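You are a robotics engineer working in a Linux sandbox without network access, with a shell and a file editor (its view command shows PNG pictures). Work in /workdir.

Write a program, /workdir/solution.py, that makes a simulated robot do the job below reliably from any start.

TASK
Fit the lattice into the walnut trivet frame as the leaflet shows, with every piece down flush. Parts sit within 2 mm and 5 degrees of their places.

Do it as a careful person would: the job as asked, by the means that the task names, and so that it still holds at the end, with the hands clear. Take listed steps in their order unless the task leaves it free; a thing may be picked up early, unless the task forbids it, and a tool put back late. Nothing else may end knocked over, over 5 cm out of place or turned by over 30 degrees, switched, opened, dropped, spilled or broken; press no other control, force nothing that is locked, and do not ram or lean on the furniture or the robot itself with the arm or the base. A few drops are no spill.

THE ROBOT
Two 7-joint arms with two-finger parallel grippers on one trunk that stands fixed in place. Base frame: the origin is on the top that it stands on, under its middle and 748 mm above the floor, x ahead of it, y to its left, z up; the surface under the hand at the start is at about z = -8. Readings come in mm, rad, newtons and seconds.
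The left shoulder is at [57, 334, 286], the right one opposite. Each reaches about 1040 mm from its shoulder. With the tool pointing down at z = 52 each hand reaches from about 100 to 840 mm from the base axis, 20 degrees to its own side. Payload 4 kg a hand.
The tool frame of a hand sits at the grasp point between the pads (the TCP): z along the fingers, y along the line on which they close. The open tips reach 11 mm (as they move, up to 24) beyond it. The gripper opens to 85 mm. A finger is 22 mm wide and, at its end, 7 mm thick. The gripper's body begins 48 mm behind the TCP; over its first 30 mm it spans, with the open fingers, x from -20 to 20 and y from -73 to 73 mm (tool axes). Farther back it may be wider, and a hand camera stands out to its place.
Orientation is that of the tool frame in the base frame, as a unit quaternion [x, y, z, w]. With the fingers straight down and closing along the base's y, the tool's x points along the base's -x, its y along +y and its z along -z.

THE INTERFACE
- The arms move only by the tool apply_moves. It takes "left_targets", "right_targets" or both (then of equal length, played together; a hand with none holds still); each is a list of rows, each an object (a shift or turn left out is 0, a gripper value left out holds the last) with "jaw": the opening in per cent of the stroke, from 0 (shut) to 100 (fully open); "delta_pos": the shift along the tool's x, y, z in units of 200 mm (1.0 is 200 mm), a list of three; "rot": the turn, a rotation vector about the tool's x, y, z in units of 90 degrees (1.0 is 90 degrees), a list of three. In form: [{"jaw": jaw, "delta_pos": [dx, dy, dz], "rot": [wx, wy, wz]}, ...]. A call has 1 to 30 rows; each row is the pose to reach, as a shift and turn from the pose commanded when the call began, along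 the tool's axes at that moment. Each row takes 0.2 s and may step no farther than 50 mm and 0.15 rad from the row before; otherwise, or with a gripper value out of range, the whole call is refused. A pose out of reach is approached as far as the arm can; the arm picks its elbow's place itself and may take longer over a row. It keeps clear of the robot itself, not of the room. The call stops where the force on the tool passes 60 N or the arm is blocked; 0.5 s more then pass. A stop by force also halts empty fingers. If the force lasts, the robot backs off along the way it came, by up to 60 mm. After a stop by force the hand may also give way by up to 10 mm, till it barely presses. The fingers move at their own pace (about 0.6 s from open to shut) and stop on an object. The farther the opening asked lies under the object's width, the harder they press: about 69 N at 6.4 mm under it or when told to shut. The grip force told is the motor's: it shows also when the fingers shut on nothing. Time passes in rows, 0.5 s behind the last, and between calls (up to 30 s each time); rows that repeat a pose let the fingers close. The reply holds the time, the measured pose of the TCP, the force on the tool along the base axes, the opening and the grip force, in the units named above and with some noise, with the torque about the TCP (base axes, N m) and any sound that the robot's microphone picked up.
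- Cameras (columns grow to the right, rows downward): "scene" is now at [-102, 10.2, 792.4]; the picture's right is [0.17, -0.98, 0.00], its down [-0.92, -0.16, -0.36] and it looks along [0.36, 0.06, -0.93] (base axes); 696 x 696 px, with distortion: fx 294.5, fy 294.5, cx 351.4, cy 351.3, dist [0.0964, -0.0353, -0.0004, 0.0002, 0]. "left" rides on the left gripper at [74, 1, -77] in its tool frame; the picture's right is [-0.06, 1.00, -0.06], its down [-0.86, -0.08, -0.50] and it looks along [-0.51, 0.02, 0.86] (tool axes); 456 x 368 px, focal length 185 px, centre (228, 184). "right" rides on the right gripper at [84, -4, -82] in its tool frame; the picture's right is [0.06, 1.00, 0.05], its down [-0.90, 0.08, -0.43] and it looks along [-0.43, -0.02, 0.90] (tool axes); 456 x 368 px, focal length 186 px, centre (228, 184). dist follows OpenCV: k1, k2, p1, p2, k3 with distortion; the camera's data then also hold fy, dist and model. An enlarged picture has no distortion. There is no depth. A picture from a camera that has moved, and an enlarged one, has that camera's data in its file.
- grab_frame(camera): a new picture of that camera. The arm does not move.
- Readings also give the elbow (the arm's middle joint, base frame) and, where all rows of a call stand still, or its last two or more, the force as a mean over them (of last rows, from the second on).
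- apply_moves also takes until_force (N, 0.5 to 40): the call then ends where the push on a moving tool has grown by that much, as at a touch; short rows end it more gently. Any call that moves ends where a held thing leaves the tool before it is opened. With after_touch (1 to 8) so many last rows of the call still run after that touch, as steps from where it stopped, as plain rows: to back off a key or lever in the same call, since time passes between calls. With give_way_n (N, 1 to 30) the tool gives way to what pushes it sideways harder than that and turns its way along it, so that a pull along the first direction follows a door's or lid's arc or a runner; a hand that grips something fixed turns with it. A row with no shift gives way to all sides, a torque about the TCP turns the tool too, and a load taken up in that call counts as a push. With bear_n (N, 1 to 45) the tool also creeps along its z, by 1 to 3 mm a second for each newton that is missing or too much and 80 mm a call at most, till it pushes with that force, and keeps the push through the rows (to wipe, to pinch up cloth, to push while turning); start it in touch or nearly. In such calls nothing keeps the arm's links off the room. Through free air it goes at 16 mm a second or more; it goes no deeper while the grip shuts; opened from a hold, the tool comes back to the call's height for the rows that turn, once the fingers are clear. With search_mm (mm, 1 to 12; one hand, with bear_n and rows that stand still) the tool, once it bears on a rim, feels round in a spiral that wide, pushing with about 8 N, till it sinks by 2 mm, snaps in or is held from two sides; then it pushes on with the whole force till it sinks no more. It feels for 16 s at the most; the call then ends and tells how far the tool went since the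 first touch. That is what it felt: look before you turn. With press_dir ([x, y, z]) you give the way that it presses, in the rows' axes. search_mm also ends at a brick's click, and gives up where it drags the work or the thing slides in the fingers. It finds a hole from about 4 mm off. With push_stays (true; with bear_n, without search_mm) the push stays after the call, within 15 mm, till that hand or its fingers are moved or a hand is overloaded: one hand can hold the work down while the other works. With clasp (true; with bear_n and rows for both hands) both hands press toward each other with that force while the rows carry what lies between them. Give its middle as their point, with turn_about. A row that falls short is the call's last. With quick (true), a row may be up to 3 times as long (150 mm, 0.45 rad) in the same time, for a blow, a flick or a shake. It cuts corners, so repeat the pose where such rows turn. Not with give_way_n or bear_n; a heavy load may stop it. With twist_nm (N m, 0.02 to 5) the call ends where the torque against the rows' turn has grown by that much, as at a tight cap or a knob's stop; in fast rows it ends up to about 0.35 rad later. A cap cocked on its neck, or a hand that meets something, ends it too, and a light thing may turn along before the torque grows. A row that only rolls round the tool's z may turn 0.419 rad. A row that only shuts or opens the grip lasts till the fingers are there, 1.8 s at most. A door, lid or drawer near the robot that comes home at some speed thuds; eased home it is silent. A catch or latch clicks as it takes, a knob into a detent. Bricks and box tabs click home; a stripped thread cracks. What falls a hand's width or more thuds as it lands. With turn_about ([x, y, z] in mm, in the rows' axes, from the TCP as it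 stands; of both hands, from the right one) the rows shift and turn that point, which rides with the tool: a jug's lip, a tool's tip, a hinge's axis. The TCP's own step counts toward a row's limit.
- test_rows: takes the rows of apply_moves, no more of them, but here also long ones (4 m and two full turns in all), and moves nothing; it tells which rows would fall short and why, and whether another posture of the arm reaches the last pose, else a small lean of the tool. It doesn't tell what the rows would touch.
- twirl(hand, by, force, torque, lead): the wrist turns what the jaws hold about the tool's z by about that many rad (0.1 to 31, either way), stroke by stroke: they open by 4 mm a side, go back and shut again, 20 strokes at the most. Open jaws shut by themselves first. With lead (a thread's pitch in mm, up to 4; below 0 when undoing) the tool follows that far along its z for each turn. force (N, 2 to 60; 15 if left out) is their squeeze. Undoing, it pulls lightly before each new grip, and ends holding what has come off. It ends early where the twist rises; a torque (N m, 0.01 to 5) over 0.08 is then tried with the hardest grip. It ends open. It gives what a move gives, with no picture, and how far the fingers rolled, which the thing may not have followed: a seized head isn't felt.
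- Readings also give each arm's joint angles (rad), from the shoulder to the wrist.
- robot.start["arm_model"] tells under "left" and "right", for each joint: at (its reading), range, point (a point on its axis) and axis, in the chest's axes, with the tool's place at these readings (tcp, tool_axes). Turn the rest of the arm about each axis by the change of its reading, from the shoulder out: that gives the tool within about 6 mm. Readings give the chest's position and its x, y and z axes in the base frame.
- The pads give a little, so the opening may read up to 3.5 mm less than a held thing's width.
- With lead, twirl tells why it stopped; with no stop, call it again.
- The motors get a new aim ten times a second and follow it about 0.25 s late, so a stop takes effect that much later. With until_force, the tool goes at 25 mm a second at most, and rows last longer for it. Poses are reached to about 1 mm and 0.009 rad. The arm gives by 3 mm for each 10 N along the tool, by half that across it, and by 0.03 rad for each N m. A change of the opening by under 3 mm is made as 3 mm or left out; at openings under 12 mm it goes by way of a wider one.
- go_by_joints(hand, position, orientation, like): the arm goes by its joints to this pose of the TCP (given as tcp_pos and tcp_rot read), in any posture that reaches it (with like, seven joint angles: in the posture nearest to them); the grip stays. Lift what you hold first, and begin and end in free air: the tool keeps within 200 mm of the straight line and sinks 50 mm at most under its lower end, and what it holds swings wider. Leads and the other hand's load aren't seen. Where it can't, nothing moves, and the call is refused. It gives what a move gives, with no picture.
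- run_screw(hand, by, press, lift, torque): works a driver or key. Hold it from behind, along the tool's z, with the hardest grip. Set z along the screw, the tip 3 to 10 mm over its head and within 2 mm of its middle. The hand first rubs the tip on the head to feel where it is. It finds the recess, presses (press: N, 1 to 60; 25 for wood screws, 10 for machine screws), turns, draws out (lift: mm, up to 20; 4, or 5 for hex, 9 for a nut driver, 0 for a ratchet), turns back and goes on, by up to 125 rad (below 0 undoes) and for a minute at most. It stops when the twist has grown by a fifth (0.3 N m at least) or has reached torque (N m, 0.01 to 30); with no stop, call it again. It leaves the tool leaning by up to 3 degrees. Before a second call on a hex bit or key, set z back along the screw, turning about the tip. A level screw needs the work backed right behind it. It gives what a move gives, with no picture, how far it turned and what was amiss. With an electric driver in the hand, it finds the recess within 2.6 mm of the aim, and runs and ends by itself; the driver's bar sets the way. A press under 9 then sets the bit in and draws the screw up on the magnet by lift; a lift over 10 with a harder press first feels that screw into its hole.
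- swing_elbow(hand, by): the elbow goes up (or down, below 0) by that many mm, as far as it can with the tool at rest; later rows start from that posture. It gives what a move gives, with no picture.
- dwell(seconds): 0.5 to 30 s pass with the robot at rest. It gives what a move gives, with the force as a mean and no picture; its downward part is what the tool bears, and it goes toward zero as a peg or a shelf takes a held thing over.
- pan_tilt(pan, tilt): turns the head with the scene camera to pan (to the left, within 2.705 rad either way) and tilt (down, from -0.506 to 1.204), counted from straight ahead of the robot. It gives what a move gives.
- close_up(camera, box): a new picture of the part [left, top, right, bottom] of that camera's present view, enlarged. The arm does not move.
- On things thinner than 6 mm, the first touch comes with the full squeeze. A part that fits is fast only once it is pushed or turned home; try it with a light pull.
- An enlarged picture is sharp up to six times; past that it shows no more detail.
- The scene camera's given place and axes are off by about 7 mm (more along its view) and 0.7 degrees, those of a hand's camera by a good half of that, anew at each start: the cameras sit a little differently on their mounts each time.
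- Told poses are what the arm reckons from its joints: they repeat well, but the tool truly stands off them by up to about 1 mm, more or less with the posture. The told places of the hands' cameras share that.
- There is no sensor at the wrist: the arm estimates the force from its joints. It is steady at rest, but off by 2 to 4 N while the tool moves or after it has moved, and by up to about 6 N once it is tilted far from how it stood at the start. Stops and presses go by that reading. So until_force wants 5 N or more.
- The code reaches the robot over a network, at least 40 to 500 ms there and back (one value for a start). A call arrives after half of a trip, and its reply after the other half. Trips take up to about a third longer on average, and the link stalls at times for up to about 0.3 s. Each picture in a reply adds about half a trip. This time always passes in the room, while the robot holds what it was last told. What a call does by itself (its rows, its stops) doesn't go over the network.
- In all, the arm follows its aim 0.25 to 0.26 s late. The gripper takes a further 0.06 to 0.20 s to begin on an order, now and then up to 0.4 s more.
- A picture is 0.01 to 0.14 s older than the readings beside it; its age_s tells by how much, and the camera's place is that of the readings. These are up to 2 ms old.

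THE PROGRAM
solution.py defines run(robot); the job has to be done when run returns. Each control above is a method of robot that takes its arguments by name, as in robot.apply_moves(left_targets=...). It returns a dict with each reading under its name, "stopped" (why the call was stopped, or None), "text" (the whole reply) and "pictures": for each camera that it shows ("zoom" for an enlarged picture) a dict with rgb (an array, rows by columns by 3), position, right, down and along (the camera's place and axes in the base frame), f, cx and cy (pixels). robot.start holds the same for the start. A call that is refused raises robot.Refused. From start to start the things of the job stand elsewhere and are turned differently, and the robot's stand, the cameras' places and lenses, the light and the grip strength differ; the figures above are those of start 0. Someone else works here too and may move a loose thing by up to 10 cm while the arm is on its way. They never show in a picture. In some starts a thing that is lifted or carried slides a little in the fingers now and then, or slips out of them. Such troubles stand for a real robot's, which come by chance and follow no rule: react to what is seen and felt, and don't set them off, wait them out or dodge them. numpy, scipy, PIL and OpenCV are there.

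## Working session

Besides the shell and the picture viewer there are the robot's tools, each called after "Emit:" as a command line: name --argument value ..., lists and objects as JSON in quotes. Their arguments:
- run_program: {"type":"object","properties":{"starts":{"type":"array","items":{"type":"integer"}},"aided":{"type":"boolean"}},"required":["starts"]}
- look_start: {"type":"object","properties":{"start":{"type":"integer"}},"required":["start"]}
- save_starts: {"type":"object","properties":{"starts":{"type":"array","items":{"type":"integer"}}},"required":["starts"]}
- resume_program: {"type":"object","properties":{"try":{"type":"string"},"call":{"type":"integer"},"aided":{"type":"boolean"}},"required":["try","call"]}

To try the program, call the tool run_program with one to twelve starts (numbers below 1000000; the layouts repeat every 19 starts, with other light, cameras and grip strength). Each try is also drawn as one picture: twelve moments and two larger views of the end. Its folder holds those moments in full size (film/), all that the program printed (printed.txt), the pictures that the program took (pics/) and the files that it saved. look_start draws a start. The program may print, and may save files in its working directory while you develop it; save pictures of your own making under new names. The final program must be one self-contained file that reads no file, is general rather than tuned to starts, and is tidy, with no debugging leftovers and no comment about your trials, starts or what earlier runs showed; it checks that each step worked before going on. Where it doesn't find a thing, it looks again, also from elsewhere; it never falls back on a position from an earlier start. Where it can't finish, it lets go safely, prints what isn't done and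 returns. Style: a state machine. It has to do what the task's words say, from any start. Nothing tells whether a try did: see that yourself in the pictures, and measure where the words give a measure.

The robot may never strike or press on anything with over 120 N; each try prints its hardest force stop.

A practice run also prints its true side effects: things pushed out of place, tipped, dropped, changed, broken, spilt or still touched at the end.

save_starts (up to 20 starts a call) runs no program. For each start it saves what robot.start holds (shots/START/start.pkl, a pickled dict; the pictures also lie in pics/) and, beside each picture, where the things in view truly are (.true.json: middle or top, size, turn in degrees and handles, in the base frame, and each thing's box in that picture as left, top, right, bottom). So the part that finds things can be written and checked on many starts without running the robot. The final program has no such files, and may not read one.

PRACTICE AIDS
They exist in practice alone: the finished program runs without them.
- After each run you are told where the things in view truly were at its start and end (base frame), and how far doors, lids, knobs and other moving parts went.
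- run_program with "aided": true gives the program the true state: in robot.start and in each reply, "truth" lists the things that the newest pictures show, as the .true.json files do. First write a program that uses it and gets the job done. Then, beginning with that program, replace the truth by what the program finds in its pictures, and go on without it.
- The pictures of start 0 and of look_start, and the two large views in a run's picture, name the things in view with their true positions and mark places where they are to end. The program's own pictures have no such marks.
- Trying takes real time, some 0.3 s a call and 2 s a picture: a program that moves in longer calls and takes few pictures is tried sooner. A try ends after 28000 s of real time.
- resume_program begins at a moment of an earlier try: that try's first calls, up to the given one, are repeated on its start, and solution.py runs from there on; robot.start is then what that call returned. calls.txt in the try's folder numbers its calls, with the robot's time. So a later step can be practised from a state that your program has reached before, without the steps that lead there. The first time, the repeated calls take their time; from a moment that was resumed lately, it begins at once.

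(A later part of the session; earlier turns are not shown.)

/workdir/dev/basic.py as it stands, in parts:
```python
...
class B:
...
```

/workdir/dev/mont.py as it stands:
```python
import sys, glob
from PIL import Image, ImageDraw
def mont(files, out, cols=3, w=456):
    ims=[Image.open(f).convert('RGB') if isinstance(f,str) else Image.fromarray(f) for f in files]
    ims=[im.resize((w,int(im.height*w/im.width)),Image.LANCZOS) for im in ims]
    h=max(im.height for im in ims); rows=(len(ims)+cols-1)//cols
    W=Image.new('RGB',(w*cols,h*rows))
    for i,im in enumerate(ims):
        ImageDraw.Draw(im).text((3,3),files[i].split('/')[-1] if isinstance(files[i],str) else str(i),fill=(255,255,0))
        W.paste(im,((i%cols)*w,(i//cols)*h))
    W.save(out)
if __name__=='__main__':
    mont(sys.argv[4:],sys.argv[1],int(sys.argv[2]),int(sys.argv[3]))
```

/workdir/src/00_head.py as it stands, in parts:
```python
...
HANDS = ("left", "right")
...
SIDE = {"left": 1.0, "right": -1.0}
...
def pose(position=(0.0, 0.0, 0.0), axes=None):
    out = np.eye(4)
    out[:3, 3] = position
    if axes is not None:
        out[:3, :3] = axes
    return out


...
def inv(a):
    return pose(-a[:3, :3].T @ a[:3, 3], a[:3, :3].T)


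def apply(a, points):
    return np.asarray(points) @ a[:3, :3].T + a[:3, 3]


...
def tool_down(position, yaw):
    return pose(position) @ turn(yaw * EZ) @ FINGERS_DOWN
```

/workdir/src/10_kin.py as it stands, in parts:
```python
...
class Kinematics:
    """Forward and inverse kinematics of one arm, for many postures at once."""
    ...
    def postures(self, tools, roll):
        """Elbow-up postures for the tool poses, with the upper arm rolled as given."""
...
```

View /workdir/pics/m.png

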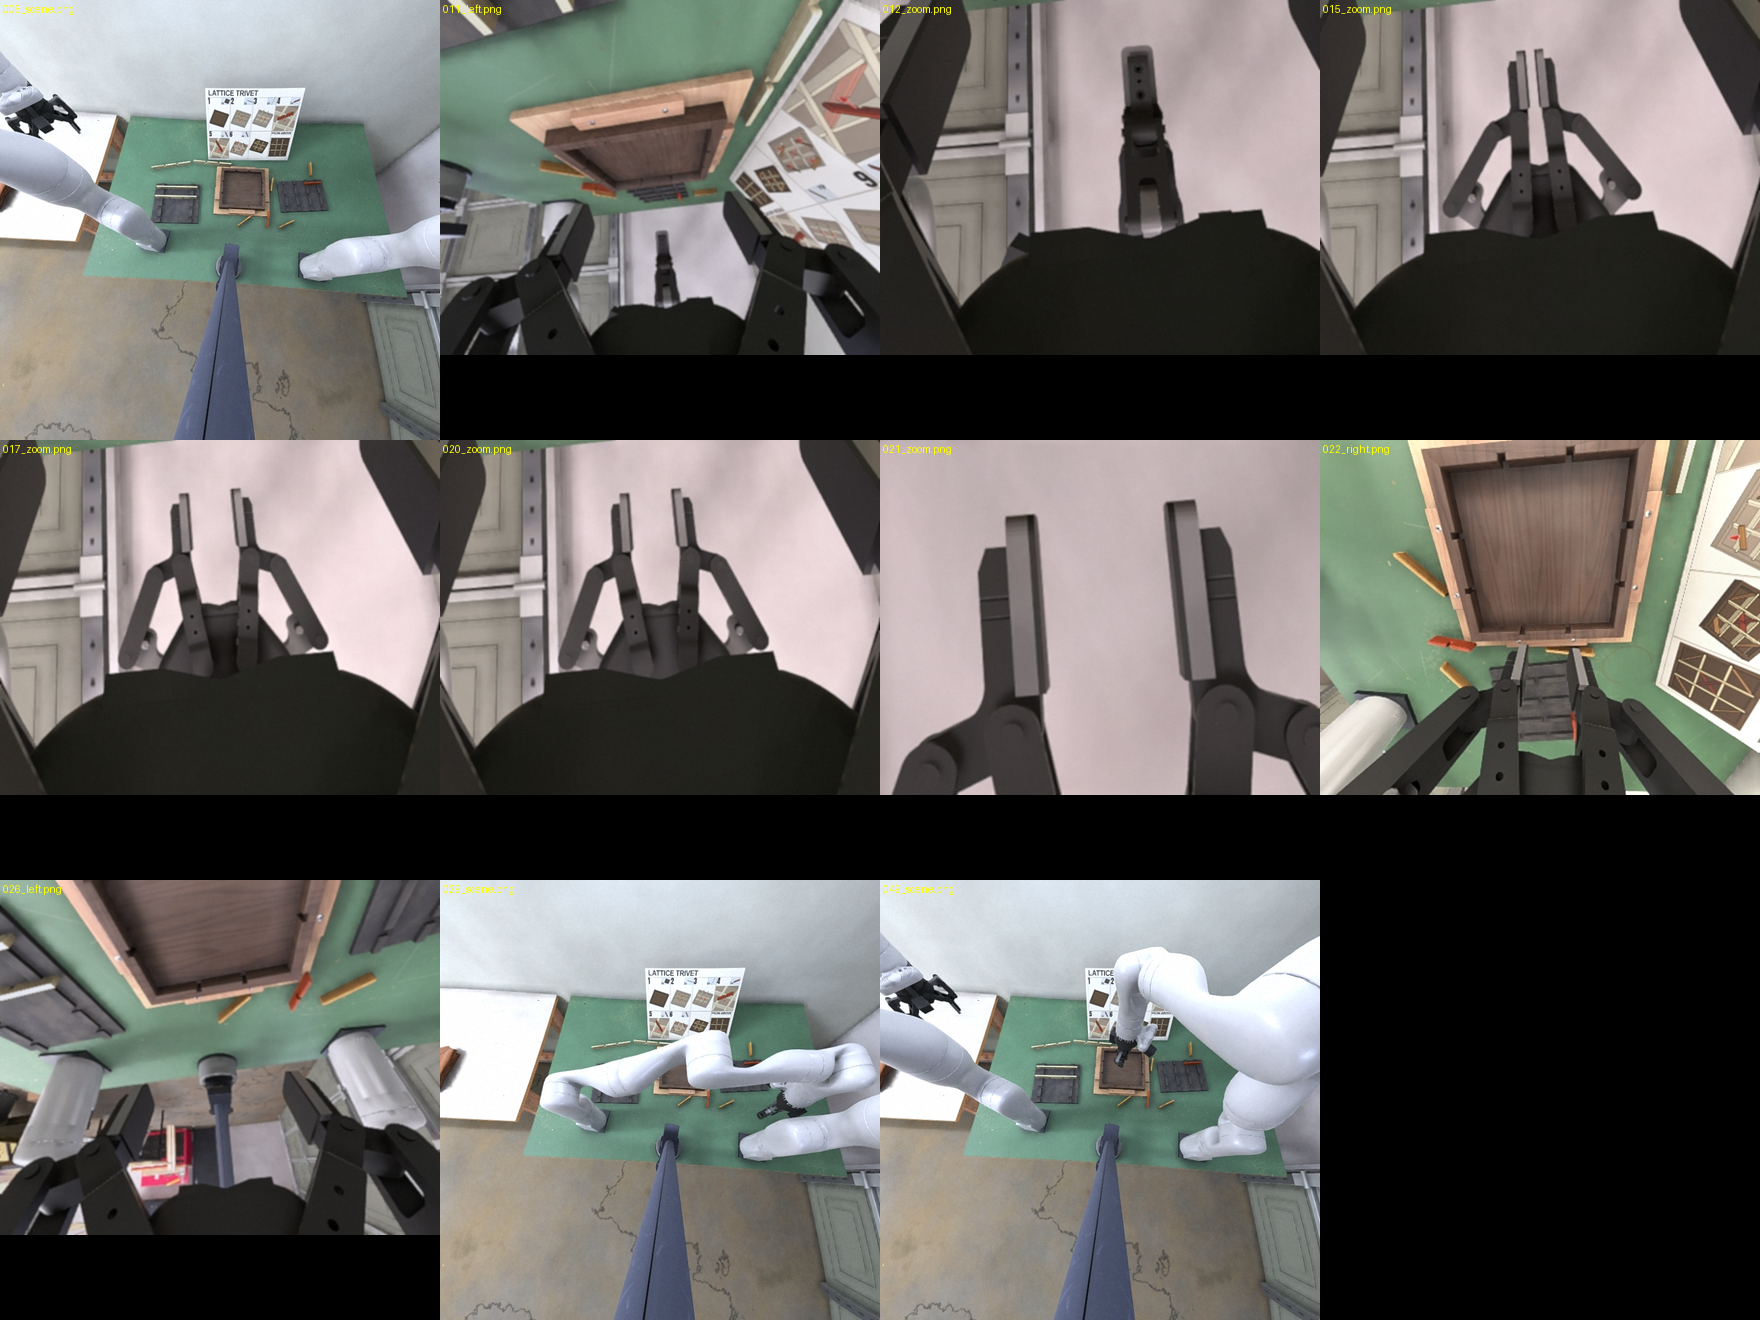

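```bash
cd /workdir && cat > src/20_view.py <<'EOF'
# ---------------------------------------------------------------- pictures

@dataclass(eq=False)
class View:
    """A pinhole picture. told is the camera's pose as read, pose the corrected one."""
    camera: str
    told: np.ndarray
    pose: np.ndarray
    f: float
    centre: np.ndarray
    rgb: np.ndarray
    blockers: list = field(default_factory=list)

    def project(self, points):
        """Pixels and depths."""
        local = (np.asarray(points) - self.pose[:3, 3]) @ self.pose[:3, :3]
        depth = np.maximum(local[..., 2], 1.0)
        return self.f * local[..., :2] / depth[..., None] + self.centre, depth

    def on_level(self, pixels, z):
        """Where the pixels' rays meet the height z."""
        flat = (np.asarray(pixels, float) - self.centre) / self.f
        rays = flat @ self.pose[:3, :2].T + self.pose[:3, 2]
        return self.pose[:3, 3] + rays * ((z - self.pose[2, 3]) / np.minimum(rays[..., 2], -1e-3))[..., None]

    def shows(self, pixels, margin=3):
        return ((pixels >= margin) & (pixels < np.array(self.rgb.shape[1::-1]) - 1 - margin)).all(-1)


class Camera:
    """Takes enlarged pictures of a place, joined from several where one is too coarse."""

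    MAX_ZOOM = 6.0

    def __init__(self, robot, name):
        picture = robot.start["pictures"][name]
        self.robot, self.name = robot, name
        self.size = np.array(picture["rgb"].shape[1::-1], float)
        self.f, self.centre = picture["f"], np.array([picture["cx"], picture["cy"]])
        self.radial = picture.get("dist", (0, 0))[:2]
        self.correction = np.eye(4)

    @staticmethod
    def pose_of(picture):
        axes = np.array([picture["right"], picture["down"], picture["along"]]).T
        return pose(picture["position"], Rotation.from_matrix(axes).as_matrix())

    def pixels(self, flat):
        r2 = np.minimum((flat ** 2).sum(-1, keepdims=True), 2.0)
        return self.f * flat * (1 + self.radial[0] * r2 + self.radial[1] * r2 ** 2) + self.centre

    def tile(self, low, high):
        corners = self.pixels(np.array(list(itertools.product(*zip(low, high)))))
        box = np.clip([corners.min(0), corners.max(0)], 0, self.size)
        return self.robot.close_up(camera=self.name, box=box.ravel().tolist())["pictures"]["zoom"]

    def look(self, told, points, grain):
        """A view that holds the points, at about grain mm a pixel."""
        local = apply(inv(told @ self.correction), points)
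        depth = np.maximum(local[:, 2], 30.0)
        flat = local[:, :2] / depth[:, None]
        first, last = -self.centre / self.f, (self.size - self.centre) / self.f
        least = self.size / self.f / self.MAX_ZOOM
        low, high = np.clip(flat.min(0), first, last), np.clip(flat.max(0), first, last)
        span = np.maximum(high - low, least)
        low = np.clip((low + high - span) / 2, first, last - span)
        f = min(np.median(depth) / grain, self.MAX_ZOOM * self.f)
        count = np.maximum(np.round(span * f / self.size + 0.2), 1).astype(int)
        step, lap = span / count, 0.02 * (count.max() > 1)
        tiles = [self.tile(low + step * (np.array(i) - lap), low + step * (np.array(i) + 1 + lap))
                 for i in np.ndindex(*count)]
        rgb, f, centre = tiles[0]["rgb"], tiles[0]["f"], np.array([tiles[0]["cx"], tiles[0]["cy"]]) - 0.5
        if len(tiles) > 1:
            centre = -low * f
            rgb = np.zeros((int(span[1] * f), int(span[0] * f), 3), np.uint8)
            for tile in tiles:
                k = f / tile["f"]
                warp = np.c_[k * np.eye(2), centre - k * (np.array([tile["cx"], tile["cy"]]) - 0.5)]
                cv2.warpAffine(np.ascontiguousarray(tile["rgb"], np.uint8), warp, rgb.shape[1::-1], rgb,
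                               cv2.INTER_CUBIC, cv2.BORDER_TRANSPARENT)
        told = self.pose_of(tiles[0])
        return View(self.name, told, told @ self.correction, f, centre, np.ascontiguousarray(rgb, np.uint8))
EOF
cat > dev/collect.py <<'EOF'
def run(robot):
    b=B(robot); out=open('o.txt','w'); views=[]; truth={}
    K={h:Kinematics(robot.start,h) for h in HANDS}
    C={n:Camera(robot,n) for n in ('scene','left','right')}
    def gj(h,T,roll=0):
        q,ok=K[h].postures(T[None],roll)
        try:
            b.r=robot.go_by_joints(hand=h,position=T[:3,3].tolist(),orientation=Rotation.from_matrix(T[:3,:3]).as_quat().tolist(),like=q[0].tolist())
        except robot.Refused as e:
            print(h,T[:3,3],ok,q[0],'REFUSED',e); return False
        return True
    def look(n,pts,grain,tag):
        r=robot.grab_frame(camera=n)
        told=Camera.pose_of(r['pictures'][n])
        for t in r['truth']: truth[(t['name'],tuple(t['centre']))]=t
        v=C[n].look(told,pts,grain)
        views.append(dict(tag=tag,camera=n,told=v.told,f=v.f,centre=v.centre,r={k:x for k,x in b.r.items() if k not in('pictures','truth','text')},truth=r['truth']))
        cv2.imwrite('v_%s.png'%tag,v.rgb[...,::-1])
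    def rect(x0,x1,y0,y1,z=0): return np.array([[x,y,z] for x in (x0,(x0+x1)/2,x1) for y in (y0,(y0+y1)/2,y1)],float)
    b.r=robot.pan_tilt(pan=0,tilt=1.1)
    for h in HANDS:
        q7=b.r[h+'_joint angles'][6]; d=-q7*SIDE[h]; n=int(abs(d)/.4)+1
        b.r=robot.apply_moves(**{h+'_targets':[dict(rot=[0,0,d*(i+1)/n/(np.pi/2)]) for i in range(n)]})
        gj(h,tool_down([300,SIDE[h]*520,420],np.pi+SIDE[h]*0.67))
    look('scene',rect(-80,680,-750,750),0.65,'scene')
    for h in HANDS: gj(h,tool_down([420,SIDE[h]*270,430],np.pi))
    for h in HANDS: look(h,rect(-80,680,SIDE[h]*750,-SIDE[h]*250),0.65,'survey_'+h)
    fr=[t for t in truth.values() if 'frame' in t['name']][-1]; c=np.array(fr['centre'])
    for h in HANDS: gj(h,tool_down([300,SIDE[h]*520,420],np.pi+SIDE[h]*0.67))
    for h in HANDS:
        for i,yaw in enumerate((np.pi/2,-np.pi/2)):
            T=tool_down([c[0],c[1],170],yaw*SIDE[h])@pose([-35,0,0])
            if gj(h,T): look(h,rect(c[0]-150,c[0]+150,c[1]-150,c[1]+150,10),0.35,'frame_%s%d'%(h,i))
        gj(h,tool_down([300,SIDE[h]*520,420],np.pi+SIDE[h]*0.67))
    pickle.dump(dict(views=views,truth=list(truth.values()),start=robot.start),open('data.pkl','wb'))
EOF
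cat src/00_head.py src/10_kin.py src/20_view.py dev/basic.py dev/collect.py > solution.py
```

```text
(no output)
```

Emit:
run_program --starts '[3,8]' --aided true

```text
start 3: the program crashed; ended at 28 s after 42 calls; force stops 0; side effects: none; picture: runs/007_start3/film.png
truly, at the start (base frame, mm): long lattice strip middle [471.0, 367.0, 2.0], turned 106.0 degrees; long lattice strip middle [189.0, 156.0, -4.0], turned 82.0 degrees; long lattice strip middle [344.0, 340.0, 12.0], turned 93.0 degrees; long lattice strip middle [395.0, 343.0, 12.0], turned 93.0 degrees; cherry corner brace middle [239.0, -62.0, 15.0], turned -165.0 degrees; cherry corner brace middle [492.0, -114.0, 2.0], turned -138.0 degrees; cherry corner brace middle [115.0, -170.0, 2.0], turned 86.0 degrees; cherry corner brace middle [236.0, -161.0, 2.0], turned 159.0 degrees; red notched brace middle [353.0, -128.0, 12.0], turned -165.0 degrees; red notched brace middle [436.0, -226.0, 12.0], turned 101.0 degrees; brace holder middle [371.0, -185.0, 1.0], turned -79.0 degrees; strip holder middle [318.0, 339.0, 1.0], turned -87.0 degrees; walnut trivet frame middle [354.0, 65.0, 17.0], turned -87.0 degrees; trivet leaflet middle [644.0, 86.0, 128.0], turned -89.0 degrees
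truly, at the end (base frame, mm): long lattice strip middle [471.0, 367.0, 2.0], turned 106.0 degrees; long lattice strip middle [189.0, 156.0, -4.0], turned 82.0 degrees; long lattice strip middle [344.0, 340.0, 12.0], turned 93.0 degrees; long lattice strip middle [395.0, 343.0, 12.0], turned 93.0 degrees; cherry corner brace middle [239.0, -62.0, 15.0], turned -165.0 degrees; cherry corner brace middle [492.0, -114.0, 2.0], turned -138.0 degrees; cherry corner brace middle [115.0, -170.0, 2.0], turned 86.0 degrees; cherry corner brace middle [236.0, -161.0, 2.0], turned 159.0 degrees; red notched brace middle [353.0, -128.0, 12.0], turned -165.0 degrees; red notched brace middle [436.0, -226.0, 12.0], turned 101.0 degrees; brace holder middle [371.0, -185.0, 1.0], turned -79.0 degrees; strip holder middle [318.0, 339.0, 1.0], turned -87.0 degrees
Traceback (most recent call last):
  File "solution.py", line 284, in run
    fr=[t for t in truth.values() if 'frame' in t['name']][-1]; c=np.array(fr['centre'])
       ~~~~~~~~~~~~~~~~~~~~~~~~~~~~~~~~~~~~~~~~~~~~~~~~~~~^^^^
IndexError: list index out of range

start 8: the program crashed; ended at 41 s after 58 calls; force stops 0; side effects: none; picture: runs/007_start8/film.png
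truly, at the start (base frame, mm): long lattice strip middle [199.0, 254.0, 2.0], turned 130.0 degrees; long lattice strip middle [228.0, 164.0, 2.0], turned 176.0 degrees; long lattice strip middle [342.0, -198.0, 10.0], turned 85.0 degrees; long lattice strip middle [388.0, -202.0, 10.0], turned 85.0 degrees; cherry corner brace middle [426.0, -198.0, -4.0], turned 94.0 degrees; cherry corner brace middle [293.0, -367.0, 2.0], turned 140.0 degrees; cherry corner brace middle [497.0, -99.0, -4.0], turned 100.0 degrees; cherry corner brace middle [154.0, -230.0, 2.0], turned -93.0 degrees; red notched brace middle [496.0, -198.0, 2.0], turned 161.0 degrees; red notched brace middle [343.0, 350.0, 10.0], turned -93.0 degrees; trivet leaflet middle [676.0, -27.0, 126.0], turned -95.0 degrees; strip holder middle [318.0, -197.0, 0.0], turned -95.0 degrees; walnut trivet frame middle [369.0, 18.0, 15.0], turned -95.0 degrees; brace holder middle [392.0, 299.0, 0.0], turned 87.0 degrees
truly, at the end (base frame, mm): long lattice strip middle [199.0, 254.0, 2.0], turned 130.0 degrees; long lattice strip middle [228.0, 164.0, 2.0], turned 176.0 degrees; long lattice strip middle [342.0, -198.0, 10.0], turned 85.0 degrees; long lattice strip middle [388.0, -202.0, 10.0], turned 85.0 degrees; cherry corner brace middle [426.0, -198.0, -4.0], turned 94.0 degrees; cherry corner brace middle [293.0, -367.0, 2.0], turned 140.0 degrees; cherry corner brace middle [497.0, -99.0, -4.0], turned 100.0 degrees; cherry corner brace middle [154.0, -230.0, 2.0], turned -93.0 degrees; red notched brace middle [496.0, -198.0, 2.0], turned 161.0 degrees; red notched brace middle [343.0, 350.0, 10.0], turned -93.0 degrees; brace holder middle [392.0, 299.0, 0.0], turned 87.0 degrees; strip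 holder middle [318.0, -197.0, 0.0], turned -95.0 degrees
Traceback (most recent call last):
  File "solution.py", line 284, in run
    fr=[t for t in truth.values() if 'frame' in t['name']][-1]; c=np.array(fr['centre'])
       ~~~~~~~~~~~~~~~~~~~~~~~~~~~~~~~~~~~~~~~~~~~~~~~~~~~^^^^
IndexError: list index out of range
```

```bash
cd /workdir; ls -d runs/*; d=$(ls -d runs/* | tail -1); python3 -c "
import glob,cv2
for f in sorted(glob.glob('$d/v_*.png')): print(f,cv2.imread(f).shape)"; python3 dev/mont.py pics/m.png 2 900 runs/*start3/v_{scene,survey_right,frame_right0}.png $d/v_frame_left0.png; df -h /workdir | tail -1; du -sh $d
```

```text
runs/002_start0
runs/004_start0
runs/005_start0
runs/006_start0
runs/007_start3
runs/007_start8
runs/007_start8/v_scene.png (1012, 2650, 3)
runs/007_start8/v_survey_left.png (1333, 2190, 3)
runs/007_start8/v_survey_right.png (1305, 2236, 3)
/dev/vda        252G  1.5G   80G   2% /
29M	runs/007_start8Traceback (most recent call last):
  File "/workdir/dev/mont.py", line 13, in <module>
    mont(sys.argv[4:],sys.argv[1],int(sys.argv[2]),int(sys.argv[3]))
    ~~~~^^^^^^^^^^^^^^^^^^^^^^^^^^^^^^^^^^^^^^^^^^^^^^^^^^^^^^^^^^^^
  File "/workdir/dev/mont.py", line 4, in mont
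    ims=[Image.open(f).convert('RGB') if isinstance(f,str) else Image.fromarray(f) for f in files]
         ~~~~~~~~~~^^^
    fp = builtins.open(filename, "rb")
FileNotFoundError: [Errno 2] No such file or directory: 'runs/*start3/v_frame_right0.png'
```

View /workdir/pics/m.png

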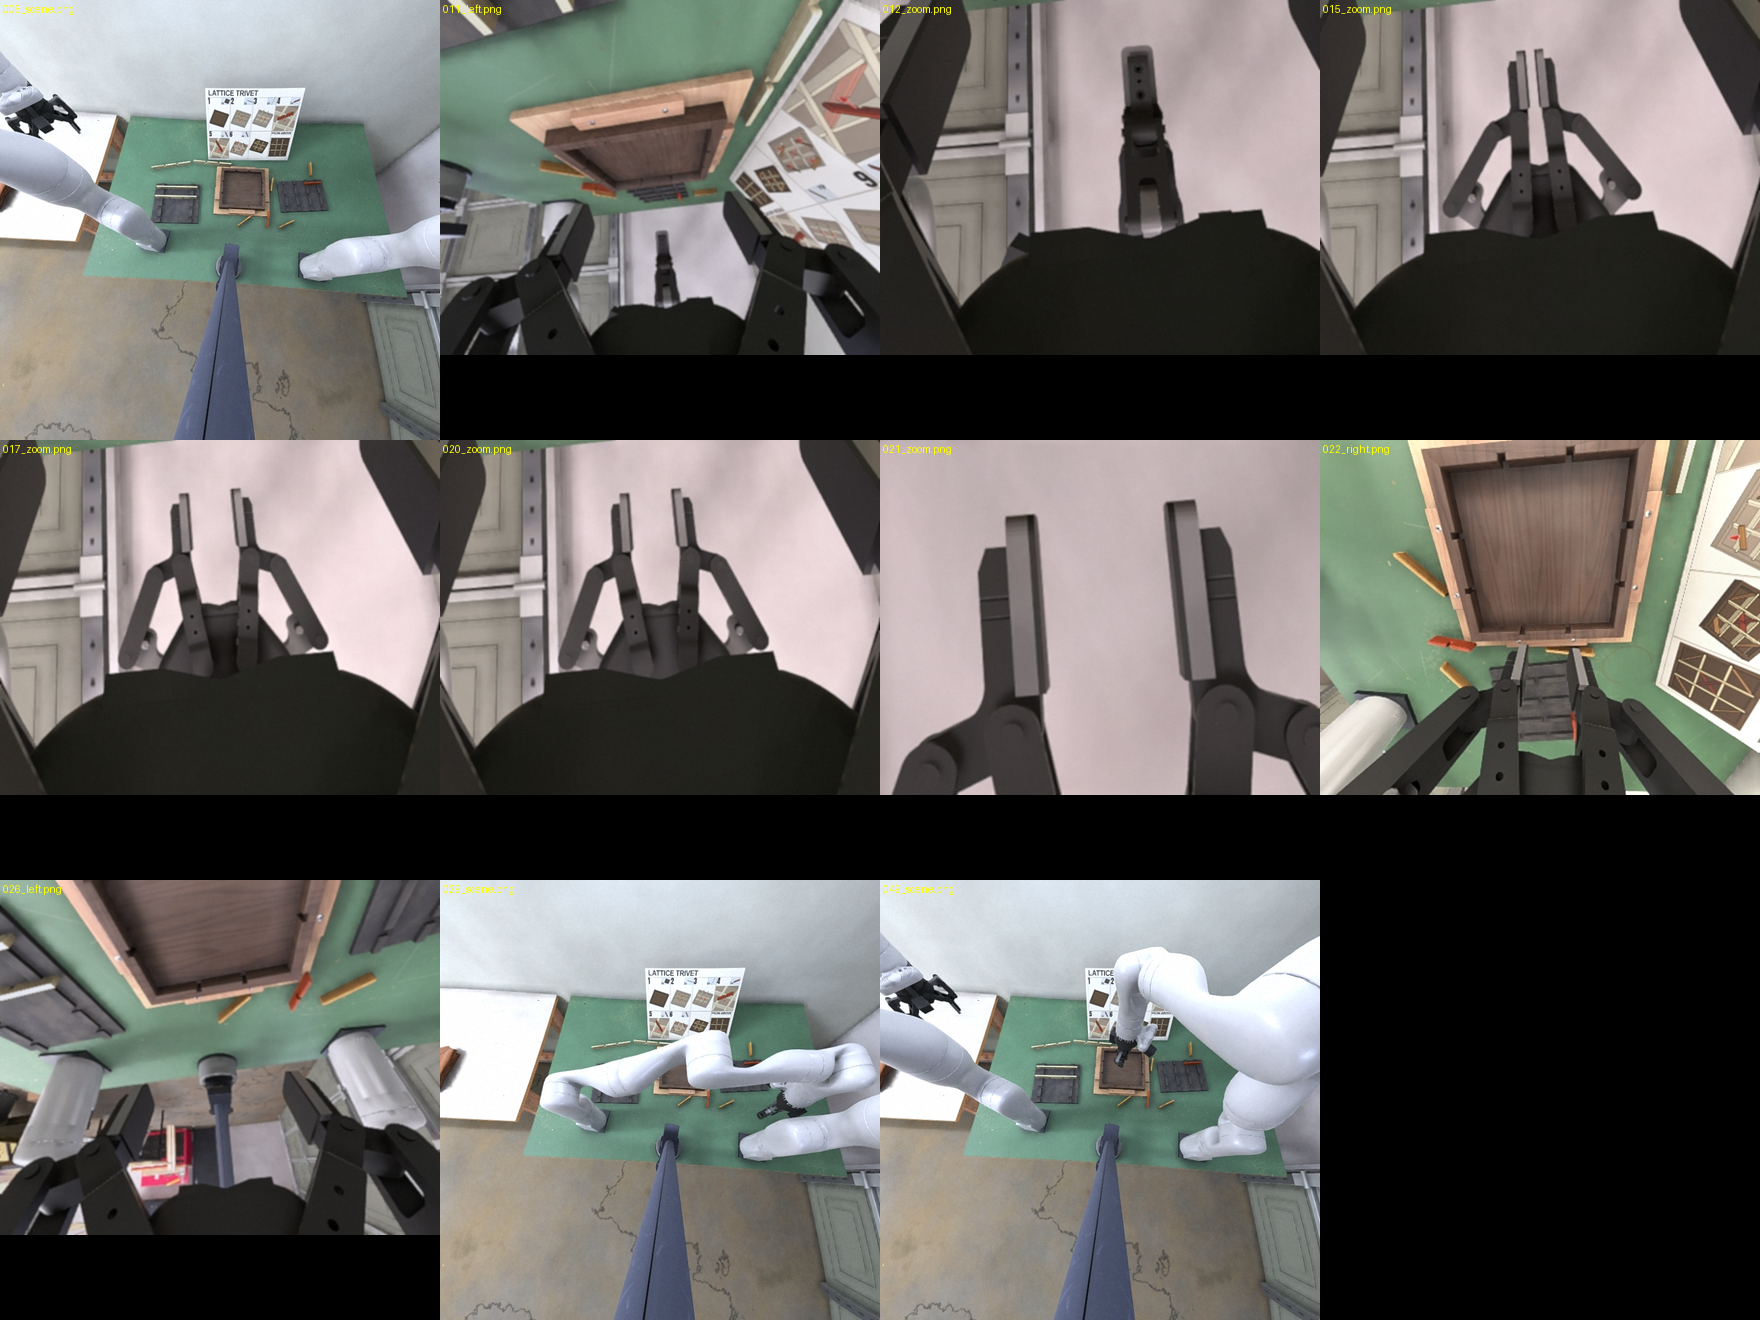

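```bash
cd /workdir && sed -i "s/views=\[\]; truth={}/views=[]; truth={(t['name'],tuple(t['centre'])):t for t in robot.start['truth']}/" dev/collect.py && cat src/00_head.py src/10_kin.py src/20_view.py dev/basic.py dev/collect.py > solution.py; rm pics/m.png; python3 dev/mont.py pics/m.png 1 1100 runs/007*start3/v_{scene,survey_right}.png
```

```text
(no output)
```

View /workdir/pics/m.png

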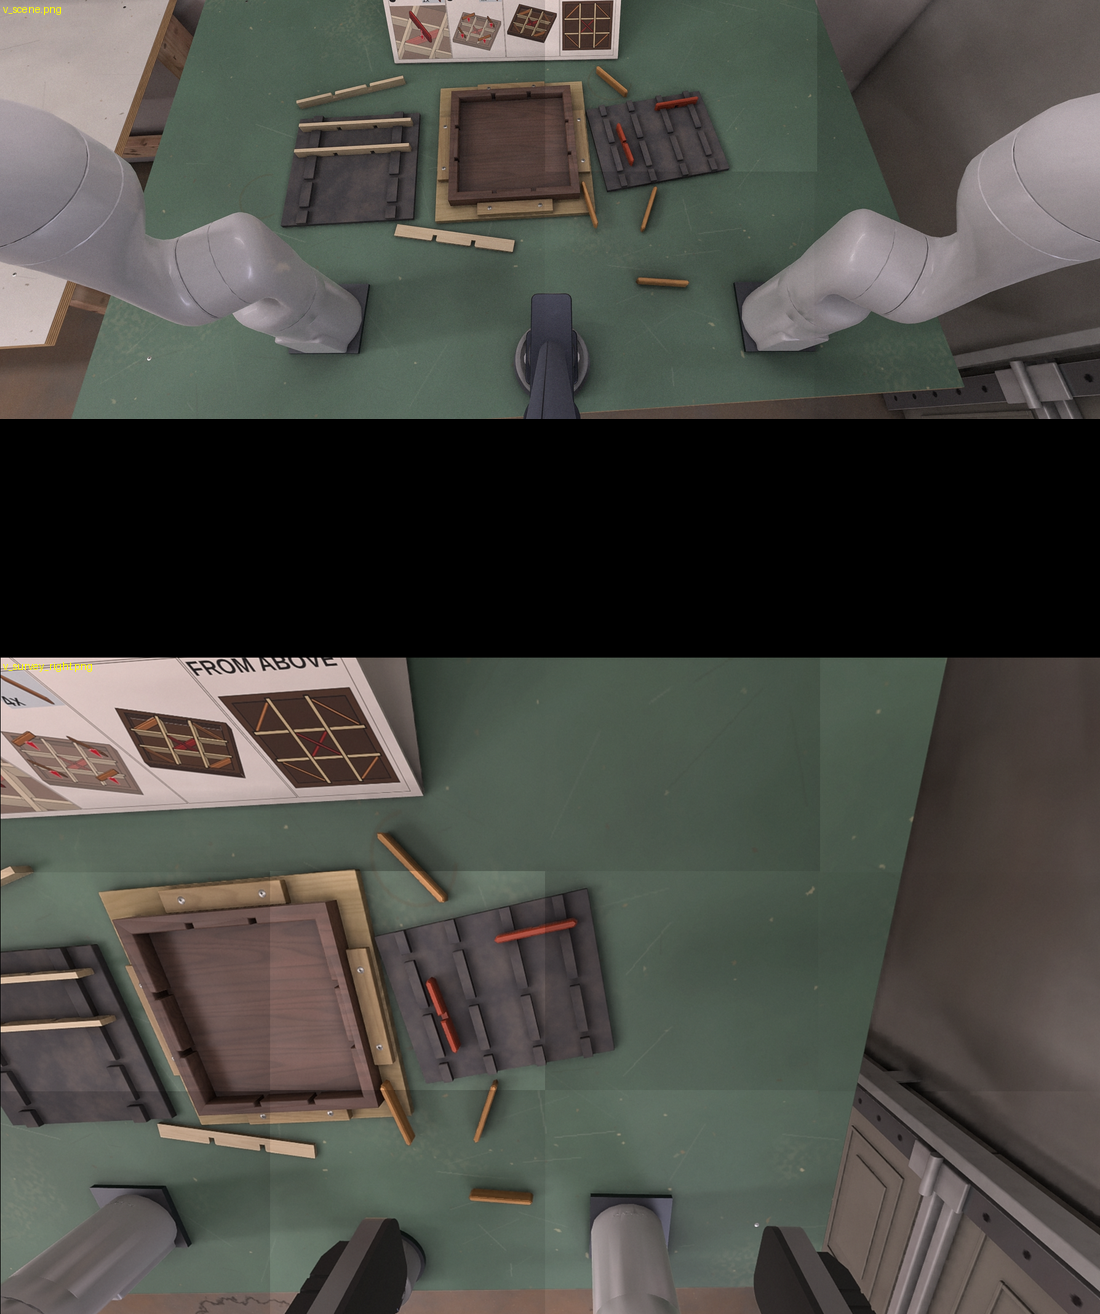

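```bash
cd /workdir && python3 - <<'EOF'
s=open('src/20_view.py').read()
a=s.index("        rgb, f, centre = tiles[0]")
s=s[:a]+'''        rgb, f, centre = tiles[0]["rgb"], tiles[0]["f"], self.centre_of(tiles[0])
        if len(tiles) > 1:
            centre = -low * f - 3
            rgb = self.join(tiles, f, centre, (span * f).astype(int) - 6)
        told = self.pose_of(tiles[0])
        return View(self.name, told, told @ self.correction, f, centre, np.ascontiguousarray(rgb, np.uint8))

    def join(self, tiles, f, centre, size):
        """Blends tiles into one picture, evening out their exposures where they overlap."""
        total = np.zeros((size[1], size[0], 3), np.float32)
        weight = np.zeros((size[1], size[0], 1), np.float32)
        for tile in tiles:
            k = f / tile["f"]
            origin = centre - k * self.centre_of(tile)
            low = np.maximum(np.ceil(origin), 0).astype(int)
            high = np.minimum(origin + k * (self.size - 1) + 1, size).astype(int)
            rgb = cv2.warpAffine(np.float32(tile["rgb"]), np.c_[k * np.eye(2), origin - low], tuple(high - low),
                                 flags=cv2.INTER_CUBIC, borderMode=cv2.BORDER_REPLICATE)
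            area = np.s_[low[1]:high[1], low[0]:high[0]]
            shared = weight[area][..., 0] > 0
            if shared.any():
                before = total[area][shared] / weight[area][shared]
                rgb *= np.clip(np.median((before + 1) / (np.abs(rgb[shared]) + 1), axis=0), 0.6, 1.6)
            ramps = [np.minimum(np.arange(n) + 1, n - np.arange(n)).clip(0, 30) for n in rgb.shape[:2]]
            feather = np.float32(np.outer(*ramps))[..., None]
            total[area] += rgb * feather
            weight[area] += feather
        total /= np.maximum(weight, 1e-6)
        return np.clip(total * min(1.0, 255 / max(np.percentile(total[::8, ::8], 99.8), 1)), 0, 255)
'''
s=s.replace('''    def pixels(self, flat):''','''    @staticmethod
    def centre_of(picture):
        return np.array([picture["cx"], picture["cy"]]) - 0.5

    def pixels(self, flat):''')
open('src/20_view.py','w').write(s)
EOF
cat src/00_head.py src/10_kin.py src/20_view.py dev/basic.py dev/collect.py > solution.py
```

```text
(no output)
```

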